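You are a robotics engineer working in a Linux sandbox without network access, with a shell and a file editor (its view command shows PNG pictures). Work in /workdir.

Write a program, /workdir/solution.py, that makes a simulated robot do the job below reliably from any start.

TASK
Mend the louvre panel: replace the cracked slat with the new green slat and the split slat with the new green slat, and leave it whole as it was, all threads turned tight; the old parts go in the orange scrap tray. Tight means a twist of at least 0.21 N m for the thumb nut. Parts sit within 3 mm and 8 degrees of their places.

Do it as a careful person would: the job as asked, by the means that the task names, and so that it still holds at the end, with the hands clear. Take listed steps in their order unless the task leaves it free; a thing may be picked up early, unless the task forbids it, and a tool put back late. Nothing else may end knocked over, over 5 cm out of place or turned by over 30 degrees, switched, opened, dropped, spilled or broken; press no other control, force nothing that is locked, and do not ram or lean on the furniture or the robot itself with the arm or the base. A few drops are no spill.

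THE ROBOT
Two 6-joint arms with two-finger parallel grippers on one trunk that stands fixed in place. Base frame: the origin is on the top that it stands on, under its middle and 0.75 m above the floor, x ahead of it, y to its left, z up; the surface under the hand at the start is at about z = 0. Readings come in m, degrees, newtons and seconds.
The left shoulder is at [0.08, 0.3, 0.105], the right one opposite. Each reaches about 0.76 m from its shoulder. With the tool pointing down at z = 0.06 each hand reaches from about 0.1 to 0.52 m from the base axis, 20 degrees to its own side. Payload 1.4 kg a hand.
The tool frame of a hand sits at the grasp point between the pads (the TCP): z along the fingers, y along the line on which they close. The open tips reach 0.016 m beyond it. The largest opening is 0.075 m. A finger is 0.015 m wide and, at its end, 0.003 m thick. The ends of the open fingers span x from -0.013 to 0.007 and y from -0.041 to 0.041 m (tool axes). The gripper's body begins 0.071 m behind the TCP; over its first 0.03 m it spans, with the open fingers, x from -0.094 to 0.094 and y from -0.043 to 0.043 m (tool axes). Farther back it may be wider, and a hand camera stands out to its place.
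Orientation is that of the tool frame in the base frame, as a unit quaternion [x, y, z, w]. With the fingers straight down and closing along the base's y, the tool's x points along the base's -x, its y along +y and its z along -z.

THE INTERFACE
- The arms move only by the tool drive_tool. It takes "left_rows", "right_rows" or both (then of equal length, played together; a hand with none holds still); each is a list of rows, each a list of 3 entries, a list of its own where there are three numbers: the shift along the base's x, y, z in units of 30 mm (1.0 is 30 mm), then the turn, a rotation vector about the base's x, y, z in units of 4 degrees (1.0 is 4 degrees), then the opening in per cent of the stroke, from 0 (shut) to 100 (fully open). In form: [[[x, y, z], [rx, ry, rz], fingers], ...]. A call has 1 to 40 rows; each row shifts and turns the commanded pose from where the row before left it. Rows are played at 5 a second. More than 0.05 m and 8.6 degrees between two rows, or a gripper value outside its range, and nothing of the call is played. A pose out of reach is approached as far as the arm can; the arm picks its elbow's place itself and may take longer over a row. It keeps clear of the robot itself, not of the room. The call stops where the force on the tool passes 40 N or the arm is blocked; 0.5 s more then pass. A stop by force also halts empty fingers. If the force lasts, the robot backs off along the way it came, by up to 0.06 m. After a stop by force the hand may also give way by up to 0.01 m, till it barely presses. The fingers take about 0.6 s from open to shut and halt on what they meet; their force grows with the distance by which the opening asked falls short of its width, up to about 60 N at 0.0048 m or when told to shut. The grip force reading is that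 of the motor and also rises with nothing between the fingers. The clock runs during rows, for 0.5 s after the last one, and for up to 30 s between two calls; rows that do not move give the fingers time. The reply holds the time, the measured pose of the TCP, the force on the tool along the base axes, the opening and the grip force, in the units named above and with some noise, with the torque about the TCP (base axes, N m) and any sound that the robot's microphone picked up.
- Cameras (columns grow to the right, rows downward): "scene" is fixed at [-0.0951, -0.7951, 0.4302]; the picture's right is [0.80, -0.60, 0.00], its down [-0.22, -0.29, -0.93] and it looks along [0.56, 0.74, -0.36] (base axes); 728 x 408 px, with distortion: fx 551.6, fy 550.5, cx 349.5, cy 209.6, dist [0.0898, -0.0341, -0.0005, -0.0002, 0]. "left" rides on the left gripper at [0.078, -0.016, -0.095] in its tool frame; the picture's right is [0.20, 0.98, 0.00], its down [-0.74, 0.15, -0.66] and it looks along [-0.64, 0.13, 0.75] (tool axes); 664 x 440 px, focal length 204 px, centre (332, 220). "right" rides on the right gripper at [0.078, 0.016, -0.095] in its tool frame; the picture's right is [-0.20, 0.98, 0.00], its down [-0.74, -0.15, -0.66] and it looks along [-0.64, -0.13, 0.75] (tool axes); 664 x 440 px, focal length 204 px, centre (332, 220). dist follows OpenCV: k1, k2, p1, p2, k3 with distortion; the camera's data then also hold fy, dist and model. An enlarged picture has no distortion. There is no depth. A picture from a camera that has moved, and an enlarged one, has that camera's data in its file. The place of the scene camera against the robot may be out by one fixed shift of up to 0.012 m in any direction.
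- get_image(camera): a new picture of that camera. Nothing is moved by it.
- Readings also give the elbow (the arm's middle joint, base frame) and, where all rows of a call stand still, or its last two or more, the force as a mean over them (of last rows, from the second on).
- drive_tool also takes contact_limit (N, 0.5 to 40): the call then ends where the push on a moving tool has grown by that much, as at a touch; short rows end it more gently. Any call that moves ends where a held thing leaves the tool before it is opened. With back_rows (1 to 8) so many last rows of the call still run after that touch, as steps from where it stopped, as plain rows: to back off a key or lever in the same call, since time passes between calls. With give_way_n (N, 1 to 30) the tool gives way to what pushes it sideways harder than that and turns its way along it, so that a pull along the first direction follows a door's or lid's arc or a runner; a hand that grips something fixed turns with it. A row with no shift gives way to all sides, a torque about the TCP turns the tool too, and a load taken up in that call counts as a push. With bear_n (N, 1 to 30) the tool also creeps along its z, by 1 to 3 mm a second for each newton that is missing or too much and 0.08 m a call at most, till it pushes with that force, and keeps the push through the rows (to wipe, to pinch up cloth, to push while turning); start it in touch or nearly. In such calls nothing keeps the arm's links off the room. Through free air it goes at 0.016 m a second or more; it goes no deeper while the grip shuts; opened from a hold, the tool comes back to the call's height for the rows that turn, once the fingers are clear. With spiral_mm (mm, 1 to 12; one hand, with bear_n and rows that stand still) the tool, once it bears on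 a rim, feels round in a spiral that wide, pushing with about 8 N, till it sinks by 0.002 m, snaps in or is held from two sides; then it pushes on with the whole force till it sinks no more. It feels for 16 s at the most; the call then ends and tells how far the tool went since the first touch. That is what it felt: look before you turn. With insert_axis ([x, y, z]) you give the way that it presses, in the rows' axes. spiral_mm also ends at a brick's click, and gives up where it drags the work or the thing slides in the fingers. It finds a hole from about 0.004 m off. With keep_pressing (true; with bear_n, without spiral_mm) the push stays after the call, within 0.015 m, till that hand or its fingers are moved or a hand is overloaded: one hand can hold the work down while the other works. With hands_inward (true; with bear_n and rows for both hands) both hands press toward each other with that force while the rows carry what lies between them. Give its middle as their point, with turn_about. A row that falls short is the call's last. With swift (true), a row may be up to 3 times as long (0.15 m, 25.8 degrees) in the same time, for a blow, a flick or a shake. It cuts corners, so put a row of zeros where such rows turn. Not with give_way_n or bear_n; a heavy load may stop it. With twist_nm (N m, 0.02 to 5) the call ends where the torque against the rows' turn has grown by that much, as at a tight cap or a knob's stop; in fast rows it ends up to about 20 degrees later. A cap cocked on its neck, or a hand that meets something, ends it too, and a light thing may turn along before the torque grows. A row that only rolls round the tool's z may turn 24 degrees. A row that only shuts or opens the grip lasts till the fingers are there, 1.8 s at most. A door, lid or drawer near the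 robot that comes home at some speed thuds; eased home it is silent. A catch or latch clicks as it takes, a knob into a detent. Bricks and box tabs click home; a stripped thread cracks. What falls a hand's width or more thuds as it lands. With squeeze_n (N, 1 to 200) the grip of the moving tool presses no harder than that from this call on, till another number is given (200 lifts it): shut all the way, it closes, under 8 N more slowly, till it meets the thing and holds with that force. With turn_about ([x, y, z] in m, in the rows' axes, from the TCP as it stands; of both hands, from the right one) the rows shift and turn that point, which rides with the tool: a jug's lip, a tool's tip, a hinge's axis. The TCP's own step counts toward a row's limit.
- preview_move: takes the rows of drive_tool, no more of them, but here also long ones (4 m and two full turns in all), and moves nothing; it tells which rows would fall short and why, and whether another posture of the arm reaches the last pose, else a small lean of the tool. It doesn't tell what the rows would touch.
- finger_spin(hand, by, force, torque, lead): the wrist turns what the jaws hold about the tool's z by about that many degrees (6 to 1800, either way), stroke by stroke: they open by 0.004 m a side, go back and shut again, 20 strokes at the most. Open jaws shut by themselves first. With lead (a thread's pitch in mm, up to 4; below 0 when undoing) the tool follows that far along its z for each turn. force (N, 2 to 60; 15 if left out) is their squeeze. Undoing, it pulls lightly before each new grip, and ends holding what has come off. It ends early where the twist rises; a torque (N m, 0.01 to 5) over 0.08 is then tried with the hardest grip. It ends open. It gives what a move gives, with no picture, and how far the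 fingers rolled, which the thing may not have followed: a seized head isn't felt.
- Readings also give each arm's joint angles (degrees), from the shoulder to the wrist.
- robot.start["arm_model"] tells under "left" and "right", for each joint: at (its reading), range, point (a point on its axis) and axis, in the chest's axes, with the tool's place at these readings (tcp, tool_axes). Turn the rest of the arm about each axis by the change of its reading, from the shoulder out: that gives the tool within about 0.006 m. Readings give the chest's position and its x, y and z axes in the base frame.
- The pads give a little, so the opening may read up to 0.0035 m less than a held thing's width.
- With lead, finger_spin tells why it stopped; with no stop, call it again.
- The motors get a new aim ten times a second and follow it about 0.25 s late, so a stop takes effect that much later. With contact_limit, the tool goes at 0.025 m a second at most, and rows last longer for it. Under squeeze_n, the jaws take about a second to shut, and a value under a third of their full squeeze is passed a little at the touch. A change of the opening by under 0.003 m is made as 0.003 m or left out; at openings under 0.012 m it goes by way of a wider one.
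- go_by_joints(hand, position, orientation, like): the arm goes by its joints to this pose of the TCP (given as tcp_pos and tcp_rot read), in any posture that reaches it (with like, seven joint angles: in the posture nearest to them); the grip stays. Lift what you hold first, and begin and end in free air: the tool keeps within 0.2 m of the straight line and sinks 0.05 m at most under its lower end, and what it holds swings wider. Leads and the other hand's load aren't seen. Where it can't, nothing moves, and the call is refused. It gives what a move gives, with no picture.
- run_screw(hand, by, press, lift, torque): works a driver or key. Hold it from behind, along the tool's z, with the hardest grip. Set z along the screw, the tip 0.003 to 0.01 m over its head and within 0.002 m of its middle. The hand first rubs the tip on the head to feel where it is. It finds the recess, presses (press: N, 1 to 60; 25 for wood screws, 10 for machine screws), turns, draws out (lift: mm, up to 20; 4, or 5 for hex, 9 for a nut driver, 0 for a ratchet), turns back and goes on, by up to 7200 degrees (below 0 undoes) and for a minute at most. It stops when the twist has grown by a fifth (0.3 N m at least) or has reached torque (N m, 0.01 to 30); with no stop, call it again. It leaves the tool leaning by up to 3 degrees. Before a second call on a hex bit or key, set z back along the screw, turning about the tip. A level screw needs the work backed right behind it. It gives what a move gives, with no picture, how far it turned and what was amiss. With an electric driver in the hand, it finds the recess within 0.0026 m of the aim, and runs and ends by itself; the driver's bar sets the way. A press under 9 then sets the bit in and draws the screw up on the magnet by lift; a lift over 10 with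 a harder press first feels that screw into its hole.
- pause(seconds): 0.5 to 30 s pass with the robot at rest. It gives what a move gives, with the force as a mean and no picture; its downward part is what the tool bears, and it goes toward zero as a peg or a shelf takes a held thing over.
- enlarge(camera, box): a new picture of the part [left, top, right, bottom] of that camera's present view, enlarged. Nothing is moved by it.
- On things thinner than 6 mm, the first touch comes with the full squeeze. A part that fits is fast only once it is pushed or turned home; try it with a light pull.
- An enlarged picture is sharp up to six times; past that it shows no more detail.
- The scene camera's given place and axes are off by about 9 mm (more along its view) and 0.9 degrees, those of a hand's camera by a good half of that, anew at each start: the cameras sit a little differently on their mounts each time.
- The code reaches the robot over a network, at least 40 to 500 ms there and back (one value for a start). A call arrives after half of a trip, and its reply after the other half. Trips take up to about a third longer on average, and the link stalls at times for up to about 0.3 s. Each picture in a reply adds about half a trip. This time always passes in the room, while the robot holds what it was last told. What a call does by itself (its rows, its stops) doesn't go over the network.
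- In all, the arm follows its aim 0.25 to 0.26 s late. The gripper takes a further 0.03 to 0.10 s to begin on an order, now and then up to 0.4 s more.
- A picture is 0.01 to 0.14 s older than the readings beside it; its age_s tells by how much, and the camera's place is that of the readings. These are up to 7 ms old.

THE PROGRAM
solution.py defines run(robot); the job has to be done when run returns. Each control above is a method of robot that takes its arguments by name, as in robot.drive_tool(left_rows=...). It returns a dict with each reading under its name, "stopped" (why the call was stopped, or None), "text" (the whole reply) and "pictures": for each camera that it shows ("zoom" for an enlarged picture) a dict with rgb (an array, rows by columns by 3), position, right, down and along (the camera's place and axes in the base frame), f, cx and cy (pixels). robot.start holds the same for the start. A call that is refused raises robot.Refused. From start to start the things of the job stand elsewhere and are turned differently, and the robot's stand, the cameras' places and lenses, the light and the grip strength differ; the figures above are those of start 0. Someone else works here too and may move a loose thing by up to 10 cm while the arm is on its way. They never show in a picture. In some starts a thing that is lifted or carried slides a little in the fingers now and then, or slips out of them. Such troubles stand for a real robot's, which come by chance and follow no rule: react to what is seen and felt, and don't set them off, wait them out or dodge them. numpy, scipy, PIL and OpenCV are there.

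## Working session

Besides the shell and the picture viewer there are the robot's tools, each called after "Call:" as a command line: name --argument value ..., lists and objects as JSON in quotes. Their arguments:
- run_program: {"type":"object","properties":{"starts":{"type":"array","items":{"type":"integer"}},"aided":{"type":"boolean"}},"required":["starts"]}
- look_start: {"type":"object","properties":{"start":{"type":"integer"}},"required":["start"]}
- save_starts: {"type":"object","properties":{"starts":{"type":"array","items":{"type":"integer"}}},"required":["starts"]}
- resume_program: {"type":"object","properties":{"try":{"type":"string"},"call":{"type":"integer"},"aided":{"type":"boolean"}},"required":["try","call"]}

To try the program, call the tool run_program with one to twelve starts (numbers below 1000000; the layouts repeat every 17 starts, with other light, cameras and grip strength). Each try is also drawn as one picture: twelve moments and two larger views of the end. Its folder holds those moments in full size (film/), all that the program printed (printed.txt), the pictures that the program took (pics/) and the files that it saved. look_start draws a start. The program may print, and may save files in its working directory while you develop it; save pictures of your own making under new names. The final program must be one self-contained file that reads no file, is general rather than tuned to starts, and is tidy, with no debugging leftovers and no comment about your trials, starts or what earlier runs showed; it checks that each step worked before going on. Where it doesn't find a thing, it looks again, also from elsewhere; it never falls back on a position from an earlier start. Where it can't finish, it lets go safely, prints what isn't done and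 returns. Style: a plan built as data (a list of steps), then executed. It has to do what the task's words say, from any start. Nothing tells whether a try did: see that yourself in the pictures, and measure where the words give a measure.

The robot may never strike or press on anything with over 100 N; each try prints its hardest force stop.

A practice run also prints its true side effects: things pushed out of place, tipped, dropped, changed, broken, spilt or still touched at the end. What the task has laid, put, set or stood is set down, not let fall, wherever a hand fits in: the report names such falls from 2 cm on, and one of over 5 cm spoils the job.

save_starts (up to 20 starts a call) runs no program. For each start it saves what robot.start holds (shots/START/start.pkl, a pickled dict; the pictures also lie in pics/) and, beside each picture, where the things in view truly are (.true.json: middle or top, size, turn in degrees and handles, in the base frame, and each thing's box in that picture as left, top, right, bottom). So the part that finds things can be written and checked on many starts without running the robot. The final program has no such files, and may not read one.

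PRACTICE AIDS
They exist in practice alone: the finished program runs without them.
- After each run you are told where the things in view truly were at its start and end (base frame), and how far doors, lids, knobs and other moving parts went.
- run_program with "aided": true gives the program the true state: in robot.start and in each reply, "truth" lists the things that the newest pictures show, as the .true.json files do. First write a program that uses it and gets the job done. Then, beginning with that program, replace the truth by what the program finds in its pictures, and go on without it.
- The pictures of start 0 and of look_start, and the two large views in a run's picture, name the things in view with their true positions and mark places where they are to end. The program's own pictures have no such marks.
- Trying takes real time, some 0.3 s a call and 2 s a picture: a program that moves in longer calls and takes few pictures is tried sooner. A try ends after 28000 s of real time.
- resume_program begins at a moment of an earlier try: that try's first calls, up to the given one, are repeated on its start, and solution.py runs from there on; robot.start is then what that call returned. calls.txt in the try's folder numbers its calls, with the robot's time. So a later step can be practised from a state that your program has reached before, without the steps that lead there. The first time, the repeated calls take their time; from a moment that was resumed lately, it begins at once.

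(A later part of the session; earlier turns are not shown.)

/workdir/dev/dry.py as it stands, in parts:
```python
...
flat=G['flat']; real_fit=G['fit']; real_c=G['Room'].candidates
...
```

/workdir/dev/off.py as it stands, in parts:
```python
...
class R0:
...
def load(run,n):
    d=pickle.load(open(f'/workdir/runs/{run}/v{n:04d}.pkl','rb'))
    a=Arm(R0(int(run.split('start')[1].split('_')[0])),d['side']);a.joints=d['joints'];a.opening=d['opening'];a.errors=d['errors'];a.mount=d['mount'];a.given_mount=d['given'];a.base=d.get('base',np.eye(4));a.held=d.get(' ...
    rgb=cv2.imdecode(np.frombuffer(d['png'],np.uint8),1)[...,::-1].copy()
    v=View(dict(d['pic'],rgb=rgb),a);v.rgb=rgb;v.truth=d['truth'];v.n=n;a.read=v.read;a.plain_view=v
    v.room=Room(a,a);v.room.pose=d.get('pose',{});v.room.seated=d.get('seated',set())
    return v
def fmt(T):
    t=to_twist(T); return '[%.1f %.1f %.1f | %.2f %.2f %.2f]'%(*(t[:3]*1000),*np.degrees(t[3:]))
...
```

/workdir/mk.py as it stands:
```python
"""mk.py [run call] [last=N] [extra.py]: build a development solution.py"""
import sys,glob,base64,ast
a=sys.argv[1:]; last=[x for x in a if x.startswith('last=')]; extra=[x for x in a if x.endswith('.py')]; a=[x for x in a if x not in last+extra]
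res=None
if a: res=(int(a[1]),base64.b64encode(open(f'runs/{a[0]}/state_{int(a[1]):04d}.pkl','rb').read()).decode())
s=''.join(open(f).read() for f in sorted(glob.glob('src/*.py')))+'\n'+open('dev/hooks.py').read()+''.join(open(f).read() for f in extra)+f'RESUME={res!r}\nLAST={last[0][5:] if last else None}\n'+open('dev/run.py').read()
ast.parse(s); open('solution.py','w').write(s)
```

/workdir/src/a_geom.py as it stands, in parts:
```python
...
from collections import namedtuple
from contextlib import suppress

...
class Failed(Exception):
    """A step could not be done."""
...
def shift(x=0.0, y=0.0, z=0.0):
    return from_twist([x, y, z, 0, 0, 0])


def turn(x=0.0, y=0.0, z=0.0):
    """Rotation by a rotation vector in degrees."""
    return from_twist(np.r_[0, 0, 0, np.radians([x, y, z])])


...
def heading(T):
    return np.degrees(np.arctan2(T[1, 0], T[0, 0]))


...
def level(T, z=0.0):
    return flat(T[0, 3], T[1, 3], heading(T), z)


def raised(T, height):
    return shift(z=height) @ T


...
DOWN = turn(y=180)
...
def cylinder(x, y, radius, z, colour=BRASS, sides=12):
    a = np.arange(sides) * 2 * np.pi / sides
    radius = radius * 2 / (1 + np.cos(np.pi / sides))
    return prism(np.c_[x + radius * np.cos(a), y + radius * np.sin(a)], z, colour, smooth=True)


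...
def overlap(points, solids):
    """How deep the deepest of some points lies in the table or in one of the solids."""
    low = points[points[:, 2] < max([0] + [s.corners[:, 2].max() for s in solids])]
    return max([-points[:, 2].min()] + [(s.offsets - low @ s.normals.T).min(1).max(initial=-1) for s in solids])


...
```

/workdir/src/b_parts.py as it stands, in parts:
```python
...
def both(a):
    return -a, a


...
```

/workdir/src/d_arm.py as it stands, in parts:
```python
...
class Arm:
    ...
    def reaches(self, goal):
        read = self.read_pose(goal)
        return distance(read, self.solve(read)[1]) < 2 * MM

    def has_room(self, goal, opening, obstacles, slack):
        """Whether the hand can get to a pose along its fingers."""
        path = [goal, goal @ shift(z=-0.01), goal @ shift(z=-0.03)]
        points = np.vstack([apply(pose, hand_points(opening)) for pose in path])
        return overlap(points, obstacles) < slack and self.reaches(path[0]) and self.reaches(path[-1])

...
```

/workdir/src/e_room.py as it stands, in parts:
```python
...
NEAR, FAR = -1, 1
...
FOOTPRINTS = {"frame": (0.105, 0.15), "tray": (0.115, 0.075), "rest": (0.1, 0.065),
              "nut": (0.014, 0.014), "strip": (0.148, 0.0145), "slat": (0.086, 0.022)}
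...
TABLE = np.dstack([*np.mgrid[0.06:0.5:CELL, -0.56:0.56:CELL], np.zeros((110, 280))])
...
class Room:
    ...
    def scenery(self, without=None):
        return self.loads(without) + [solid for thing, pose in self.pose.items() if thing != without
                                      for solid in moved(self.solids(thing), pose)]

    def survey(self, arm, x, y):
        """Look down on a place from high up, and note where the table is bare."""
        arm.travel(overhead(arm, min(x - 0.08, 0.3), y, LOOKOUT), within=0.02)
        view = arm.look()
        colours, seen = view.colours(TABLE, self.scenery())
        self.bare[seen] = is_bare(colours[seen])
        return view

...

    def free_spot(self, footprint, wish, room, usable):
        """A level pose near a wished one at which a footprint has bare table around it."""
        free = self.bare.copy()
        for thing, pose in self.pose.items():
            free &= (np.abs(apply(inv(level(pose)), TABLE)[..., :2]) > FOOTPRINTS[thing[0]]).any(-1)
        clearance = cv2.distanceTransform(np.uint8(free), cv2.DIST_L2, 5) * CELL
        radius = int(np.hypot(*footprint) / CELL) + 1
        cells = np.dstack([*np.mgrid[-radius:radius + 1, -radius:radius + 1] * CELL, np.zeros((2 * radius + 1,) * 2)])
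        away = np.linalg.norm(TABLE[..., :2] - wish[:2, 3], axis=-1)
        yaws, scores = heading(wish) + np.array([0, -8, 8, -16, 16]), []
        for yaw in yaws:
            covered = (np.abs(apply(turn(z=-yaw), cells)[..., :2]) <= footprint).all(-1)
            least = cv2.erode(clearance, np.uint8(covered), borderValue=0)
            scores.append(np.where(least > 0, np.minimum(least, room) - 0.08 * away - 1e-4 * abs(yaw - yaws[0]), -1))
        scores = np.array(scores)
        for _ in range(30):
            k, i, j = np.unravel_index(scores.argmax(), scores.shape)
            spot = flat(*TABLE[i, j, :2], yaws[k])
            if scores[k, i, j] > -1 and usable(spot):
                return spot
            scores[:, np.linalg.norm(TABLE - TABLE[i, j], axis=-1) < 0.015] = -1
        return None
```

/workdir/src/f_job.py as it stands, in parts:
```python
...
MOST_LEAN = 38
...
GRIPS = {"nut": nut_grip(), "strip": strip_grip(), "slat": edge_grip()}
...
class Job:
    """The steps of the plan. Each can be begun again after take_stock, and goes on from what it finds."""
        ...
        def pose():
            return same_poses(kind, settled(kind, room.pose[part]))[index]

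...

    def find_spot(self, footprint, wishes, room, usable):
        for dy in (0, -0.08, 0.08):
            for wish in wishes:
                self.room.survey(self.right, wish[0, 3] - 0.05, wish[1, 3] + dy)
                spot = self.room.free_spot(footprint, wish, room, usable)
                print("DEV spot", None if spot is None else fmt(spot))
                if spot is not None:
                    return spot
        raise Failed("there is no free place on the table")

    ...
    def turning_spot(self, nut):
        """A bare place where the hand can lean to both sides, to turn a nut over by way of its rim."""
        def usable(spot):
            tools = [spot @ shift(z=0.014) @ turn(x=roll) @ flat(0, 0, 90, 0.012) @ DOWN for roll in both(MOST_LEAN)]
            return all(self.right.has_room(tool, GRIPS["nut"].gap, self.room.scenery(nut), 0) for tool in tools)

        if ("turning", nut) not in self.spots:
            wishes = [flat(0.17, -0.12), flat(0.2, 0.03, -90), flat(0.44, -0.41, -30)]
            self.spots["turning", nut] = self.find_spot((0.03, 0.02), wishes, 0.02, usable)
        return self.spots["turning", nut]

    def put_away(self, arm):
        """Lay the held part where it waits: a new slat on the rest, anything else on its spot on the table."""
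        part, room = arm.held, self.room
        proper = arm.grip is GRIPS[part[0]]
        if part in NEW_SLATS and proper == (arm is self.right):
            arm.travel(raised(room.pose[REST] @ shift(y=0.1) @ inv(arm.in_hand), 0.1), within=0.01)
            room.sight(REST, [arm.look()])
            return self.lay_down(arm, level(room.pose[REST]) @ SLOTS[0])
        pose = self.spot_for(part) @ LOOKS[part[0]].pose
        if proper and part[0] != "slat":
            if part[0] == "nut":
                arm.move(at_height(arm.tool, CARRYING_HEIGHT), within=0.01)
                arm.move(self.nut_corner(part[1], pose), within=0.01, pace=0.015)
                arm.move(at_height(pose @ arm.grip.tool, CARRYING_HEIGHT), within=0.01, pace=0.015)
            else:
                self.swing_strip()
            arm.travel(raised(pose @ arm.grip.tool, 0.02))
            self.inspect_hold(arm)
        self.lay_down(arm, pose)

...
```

```bash
cd /workdir; grep -E "===|TROUB|DROP|located|FAIL|grip |spot" tmp/dry/out.txt | cut -c1-150 | sed -n '/step 5/,$p' | head -40; cat > dev/t19.py <<'E'
exec(open('/workdir/dev/off.py').read())
import time
for run in sorted(glob.glob('/workdir/runs/016_start*')):
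  run=run.split('/')[-1]; sts=[pickle.load(open(f,'rb')) for f in sorted(glob.glob(f'/workdir/runs/{run}/state_*.pkl'))]
  out=[]
  for step in (5,16):
    st=[s for s in sts if s['step']==step]
    if not st: continue
    st=st[0]; job=Job(R0(int(run.split('start')[1]))); job.room.__dict__.update(st['room']); job.room.survey=lambda *a:None
    job.right.errors=st['arms']['right']['errors']
    for k in job.room.pose:
        if k[0]=='strip': job.room.pose[k]=job.room.pose[k]@turn(z=90)
    job.room.seated.discard(('nut',1)); P=print; print=lambda *a:None
    try: r=fmt(job.turning_spot(('nut',1)))
    except Failed as e: r=None
    print=P; out.append(r)
  print(run,fmt(job.frame),out)
E
python3 dev/t19.py
```

```text
016_start20 [344.1 -162.9 1.3 | -0.07 -0.45 -2.08] ['[132.0 -120.0 0.0 | 0.00 0.00 0.00]', '[132.0 -120.0 0.0 | 0.00 0.00 0.00]']
016_start21 [333.5 -176.2 0.7 | 0.18 -0.31 -1.17] ['[120.0 -120.0 0.0 | 0.00 0.00 0.00]', '[120.0 -120.0 0.0 | 0.00 0.00 0.00]']
016_start22 [323.4 -177.2 -0.1 | 0.48 0.06 -10.07] ['[120.0 -120.0 0.0 | 0.00 0.00 0.00]', '[120.0 -120.0 0.0 | 0.00 0.00 0.00]']
016_start23 [354.7 -183.4 -0.4 | 0.62 -0.00 -5.10] ['[196.0 -232.0 0.0 | 0.00 0.00 0.00]', '[156.0 -168.0 0.0 | 0.00 0.00 0.00]']
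016_start25 [341.2 -196.6 1.1 | -0.28 -0.38 -2.68] ['[180.0 -248.0 0.0 | 0.00 0.00 0.00]', '[132.0 -136.0 0.0 | 0.00 0.00 0.00]']
016_start26 [356.3 -172.2 0.4 | 0.20 -0.38 11.10] ['[136.0 -136.0 0.0 | 0.00 0.00 0.00]', '[136.0 -136.0 0.0 | 0.00 0.00 0.00]']
016_start27 [295.3 -166.6 0.4 | 0.41 -0.22 -13.99] ['[112.0 -136.0 0.0 | 0.00 0.00 0.00]', '[108.0 -136.0 0.0 | 0.00 0.00 0.00]']
016_start28 [342.0 -173.6 1.2 | 0.09 -0.34 -7.51] ['[132.0 -120.0 0.0 | 0.00 0.00 0.00]', '[132.0 -120.0 0.0 | 0.00 0.00 0.00]']
016_start29 [340.9 -198.0 1.3 | -0.31 -0.22 -1.48] [None]
016_start30 [300.6 -164.2 0.8 | -0.04 -0.35 -12.95] ['[112.0 -140.0 0.0 | 0.00 0.00 0.00]', '[108.0 -136.0 0.0 | 0.00 0.00 0.00]']
016_start31 [356.4 -191.3 -0.6 | 0.20 0.47 5.90] ['[140.0 -124.0 0.0 | 0.00 0.00 0.00]', '[140.0 -124.0 0.0 | 0.00 0.00 0.00]']
016_start33 [356.1 -185.4 0.1 | 0.24 0.25 -5.48] ['[208.0 -236.0 0.0 | 0.00 0.00 0.00]', '[168.0 -168.0 0.0 | 0.00 0.00 0.00]']
```

```bash
cd /workdir; python3 - <<'E'
p='src/d_arm.py'; s=open(p).read()
s=s.replace("        return overlap(points, obstacles) < slack and","        stand = cylinder(*self.pivots[0, :2], 0.07, (0, 0.2))\n        return overlap(points, obstacles + [stand]) < slack and")
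open(p,'w').write(s)
p='src/f_job.py'; s=open(p).read()
s=s.replace("wishes = [flat(0.17, -0.12), flat(0.2, 0.03, -90), flat(0.44, -0.41, -30)]","wishes = [flat(0.16, -0.06), flat(0.17, -0.02, 15), flat(0.2, 0.03, -90), flat(0.44, -0.41, -30)]")
open(p,'w').write(s)
E
python3 dev/t19.py; python3 mk.py dev/drops.py; python3 dev/dry.py 2 | tail -1
```

```text
016_start20 [344.1 -162.9 1.3 | -0.07 -0.45 -2.08] ['[168.0 44.0 0.0 | 0.00 0.00 -90.00]', '[168.0 44.0 0.0 | 0.00 0.00 -90.00]']
016_start21 [333.5 -176.2 0.7 | 0.18 -0.31 -1.17] ['[180.0 16.0 0.0 | 0.00 0.00 -90.00]', '[184.0 20.0 0.0 | 0.00 0.00 -90.00]']
016_start22 [323.4 -177.2 -0.1 | 0.48 0.06 -10.07] ['[152.0 32.0 0.0 | 0.00 0.00 -90.00]', '[168.0 28.0 0.0 | 0.00 0.00 -90.00]']
016_start23 [354.7 -183.4 -0.4 | 0.62 -0.00 -5.10] ['[304.0 -480.0 0.0 | 0.00 0.00 -30.00]', '[136.0 20.0 0.0 | 0.00 0.00 -90.00]']
016_start25 [341.2 -196.6 1.1 | -0.28 -0.38 -2.68] [None, '[168.0 12.0 0.0 | 0.00 0.00 -90.00]']
016_start26 [356.3 -172.2 0.4 | 0.20 -0.38 11.10] ['[152.0 32.0 0.0 | 0.00 0.00 -90.00]', '[160.0 16.0 0.0 | 0.00 0.00 -90.00]']
016_start27 [295.3 -166.6 0.4 | 0.41 -0.22 -13.99] ['[152.0 44.0 0.0 | 0.00 0.00 -90.00]', '[388.0 -404.0 0.0 | 0.00 0.00 -30.00]']
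016_start28 [342.0 -173.6 1.2 | 0.09 -0.34 -7.51] ['[168.0 44.0 0.0 | 0.00 0.00 -90.00]', '[168.0 44.0 0.0 | 0.00 0.00 -90.00]']
016_start29 [340.9 -198.0 1.3 | -0.31 -0.22 -1.48] [None]
016_start30 [300.6 -164.2 0.8 | -0.04 -0.35 -12.95] ['[152.0 52.0 0.0 | 0.00 0.00 -90.00]', '[376.0 -388.0 0.0 | 0.00 0.00 -30.00]']
016_start31 [356.4 -191.3 -0.6 | 0.20 0.47 5.90] ['[168.0 28.0 0.0 | 0.00 0.00 -90.00]', '[172.0 12.0 0.0 | 0.00 0.00 -90.00]']
016_start33 [356.1 -185.4 0.1 | 0.24 0.25 -5.48] [None, None]
dry run ended, clock 1366.3000000001161
```

```bash
cd /workdir; python3 - <<'E'
p='src/e_room.py'; s=open(p).read()
s=s.replace('''    def free_spot(self, footprint, wish, room, usable):
        """A level pose near a wished one at which a footprint has bare table around it."""''','''    def free_spots(self, footprint, wish, room):
        """Level poses at which a footprint has bare table around it, those with room and near a wished one first."""''')
s=s[:s.index("        for _ in range(30):\n            k, i, j")]+'''        while scores.max() > -1:
            k, i, j = np.unravel_index(scores.argmax(), scores.shape)
            yield flat(*TABLE[i, j, :2], yaws[k])
            scores[:, np.linalg.norm(TABLE - TABLE[i, j], axis=-1) < 0.015] = -1
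'''
open(p,'w').write(s)
p='src/f_job.py'; s=open(p).read()
i=s.index("    def find_spot("); j=s.index("    def put_away(")
s=s[:i]+'''    def find_spot(self, footprint, wish, room, usable, count=30, yaws=(0,)):
        for dy in (0, -0.08, 0.08):
            self.room.survey(self.right, wish[0, 3] - 0.05, wish[1, 3] + dy)
            for spot in islice(self.room.free_spots(footprint, wish, room), count):
                for yaw in yaws:
                    if usable(spot @ turn(z=yaw)):
                        print("DEV spot", fmt(spot @ turn(z=yaw)))
                        return spot @ turn(z=yaw)
        raise Failed("there is no free place on the table")

    def spot_for(self, part):
        """A bare place where the right hand can lay a part; all slats share one that the left hand reaches too."""
        kind, side = part
        key = kind if kind == "slat" else part
        if key not in self.spots:
            frame, tool = level(self.frame), GRIPS[kind].tool
            if kind == "slat":
                footprint, wish, room, tool = (0.09, 0.036), frame @ shift(-0.02, 0.2), 0.03, shift(0, 0.008, 0.0185) @ tool
            elif kind == "strip":
                footprint, wish, room = FOOTPRINTS[kind], flat(0.27, -0.42 + 0.035 * side), 0.02
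            else:
                wish = frame @ shift(-0.155, 0.04) if side == NEAR else flat(0.46, -0.39, heading(frame))
                footprint, room = (0.02, 0.02), 0.025
            self.spots[key] = self.find_spot(
                footprint, wish, room, lambda spot: self.right.reaches(spot @ tool) and self.right.reaches(raised(spot @ tool, 0.06)))
        return self.spots[key]

    def turning_spot(self, nut):
        """A bare place where the hand can lean to both sides, to turn a nut over by way of its rim."""
        def usable(spot):
            tools = [spot @ shift(z=0.014) @ turn(x=roll) @ flat(0, 0, 90, 0.012) @ DOWN for roll in both(MOST_LEAN)]
            return all(self.right.has_room(tool, GRIPS["nut"].gap, obstacles, 0) for tool in tools)

        if ("turning", nut) not in self.spots:
            obstacles = self.room.scenery(nut)
            self.spots["turning", nut] = self.find_spot((0.02, 0.02), flat(0.18, 0.02), 0.01, usable, 300, (-90, -75, -105, 0, 20, -30))
        return self.spots["turning", nut]

'''+s[j:]
open(p,'w').write(s)
E
sed -i 's/^from contextlib import suppress/from contextlib import suppress\nfrom itertools import islice/' src/a_geom.py; time python3 dev/t19.py
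```

```text
016_start20 [344.1 -162.9 1.3 | -0.07 -0.45 -2.08] ['[164.0 36.0 0.0 | 0.00 0.00 -90.00]', '[164.0 36.0 0.0 | 0.00 0.00 -90.00]']
016_start21 [333.5 -176.2 0.7 | 0.18 -0.31 -1.17] ['[180.0 20.0 0.0 | 0.00 0.00 -90.00]', '[180.0 20.0 0.0 | 0.00 0.00 -90.00]']
016_start22 [323.4 -177.2 -0.1 | 0.48 0.06 -10.07] ['[164.0 36.0 0.0 | 0.00 0.00 -90.00]', '[164.0 36.0 0.0 | 0.00 0.00 -90.00]']
016_start23 [354.7 -183.4 -0.4 | 0.62 -0.00 -5.10] ['[184.0 60.0 0.0 | -0.00 -0.00 -105.00]', '[136.0 28.0 0.0 | 0.00 0.00 -90.00]']
016_start25 [341.2 -196.6 1.1 | -0.28 -0.38 -2.68] ['[192.0 36.0 0.0 | -0.00 -0.00 -105.00]', '[180.0 36.0 0.0 | -0.00 -0.00 -105.00]']
016_start26 [356.3 -172.2 0.4 | 0.20 -0.38 11.10] ['[164.0 20.0 0.0 | 0.00 0.00 -90.00]', '[164.0 20.0 0.0 | 0.00 0.00 -90.00]']
016_start27 [295.3 -166.6 0.4 | 0.41 -0.22 -13.99] ['[180.0 68.0 0.0 | -0.00 -0.00 -105.00]', '[180.0 68.0 0.0 | -0.00 -0.00 -105.00]']
016_start28 [342.0 -173.6 1.2 | 0.09 -0.34 -7.51] ['[164.0 36.0 0.0 | 0.00 0.00 -90.00]', '[164.0 36.0 0.0 | 0.00 0.00 -90.00]']
016_start29 [340.9 -198.0 1.3 | -0.31 -0.22 -1.48] ['[196.0 44.0 0.0 | -0.00 -0.00 -105.00]']
016_start30 [300.6 -164.2 0.8 | -0.04 -0.35 -12.95] ['[148.0 52.0 0.0 | 0.00 0.00 -90.00]', '[148.0 52.0 0.0 | 0.00 0.00 -90.00]']
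016_start31 [356.4 -191.3 -0.6 | 0.20 0.47 5.90] ['[180.0 36.0 0.0 | -0.00 -0.00 -105.00]', '[180.0 36.0 0.0 | -0.00 -0.00 -105.00]']
016_start33 [356.1 -185.4 0.1 | 0.24 0.25 -5.48] ['[180.0 52.0 0.0 | -0.00 -0.00 -105.00]', '[180.0 52.0 0.0 | -0.00 -0.00 -105.00]']
real	0m44.038s
user	1m24.739s
sys	0m1.210s
```

```bash
cd /workdir; python3 mk.py dev/drops.py; for s in 2 4; do python3 dev/dry.py $s 2>&1 | tail -1; done; ls runs | tail -2; df -h /workdir | tail -1; du -sh runs
```

```text
dry run ended, clock 1586.1000000001486
dry run ended, clock 1071.50000000007
016_start31
016_start33
/dev/vda        252G  5.9G   76G   8% /
3.8G	runs
```

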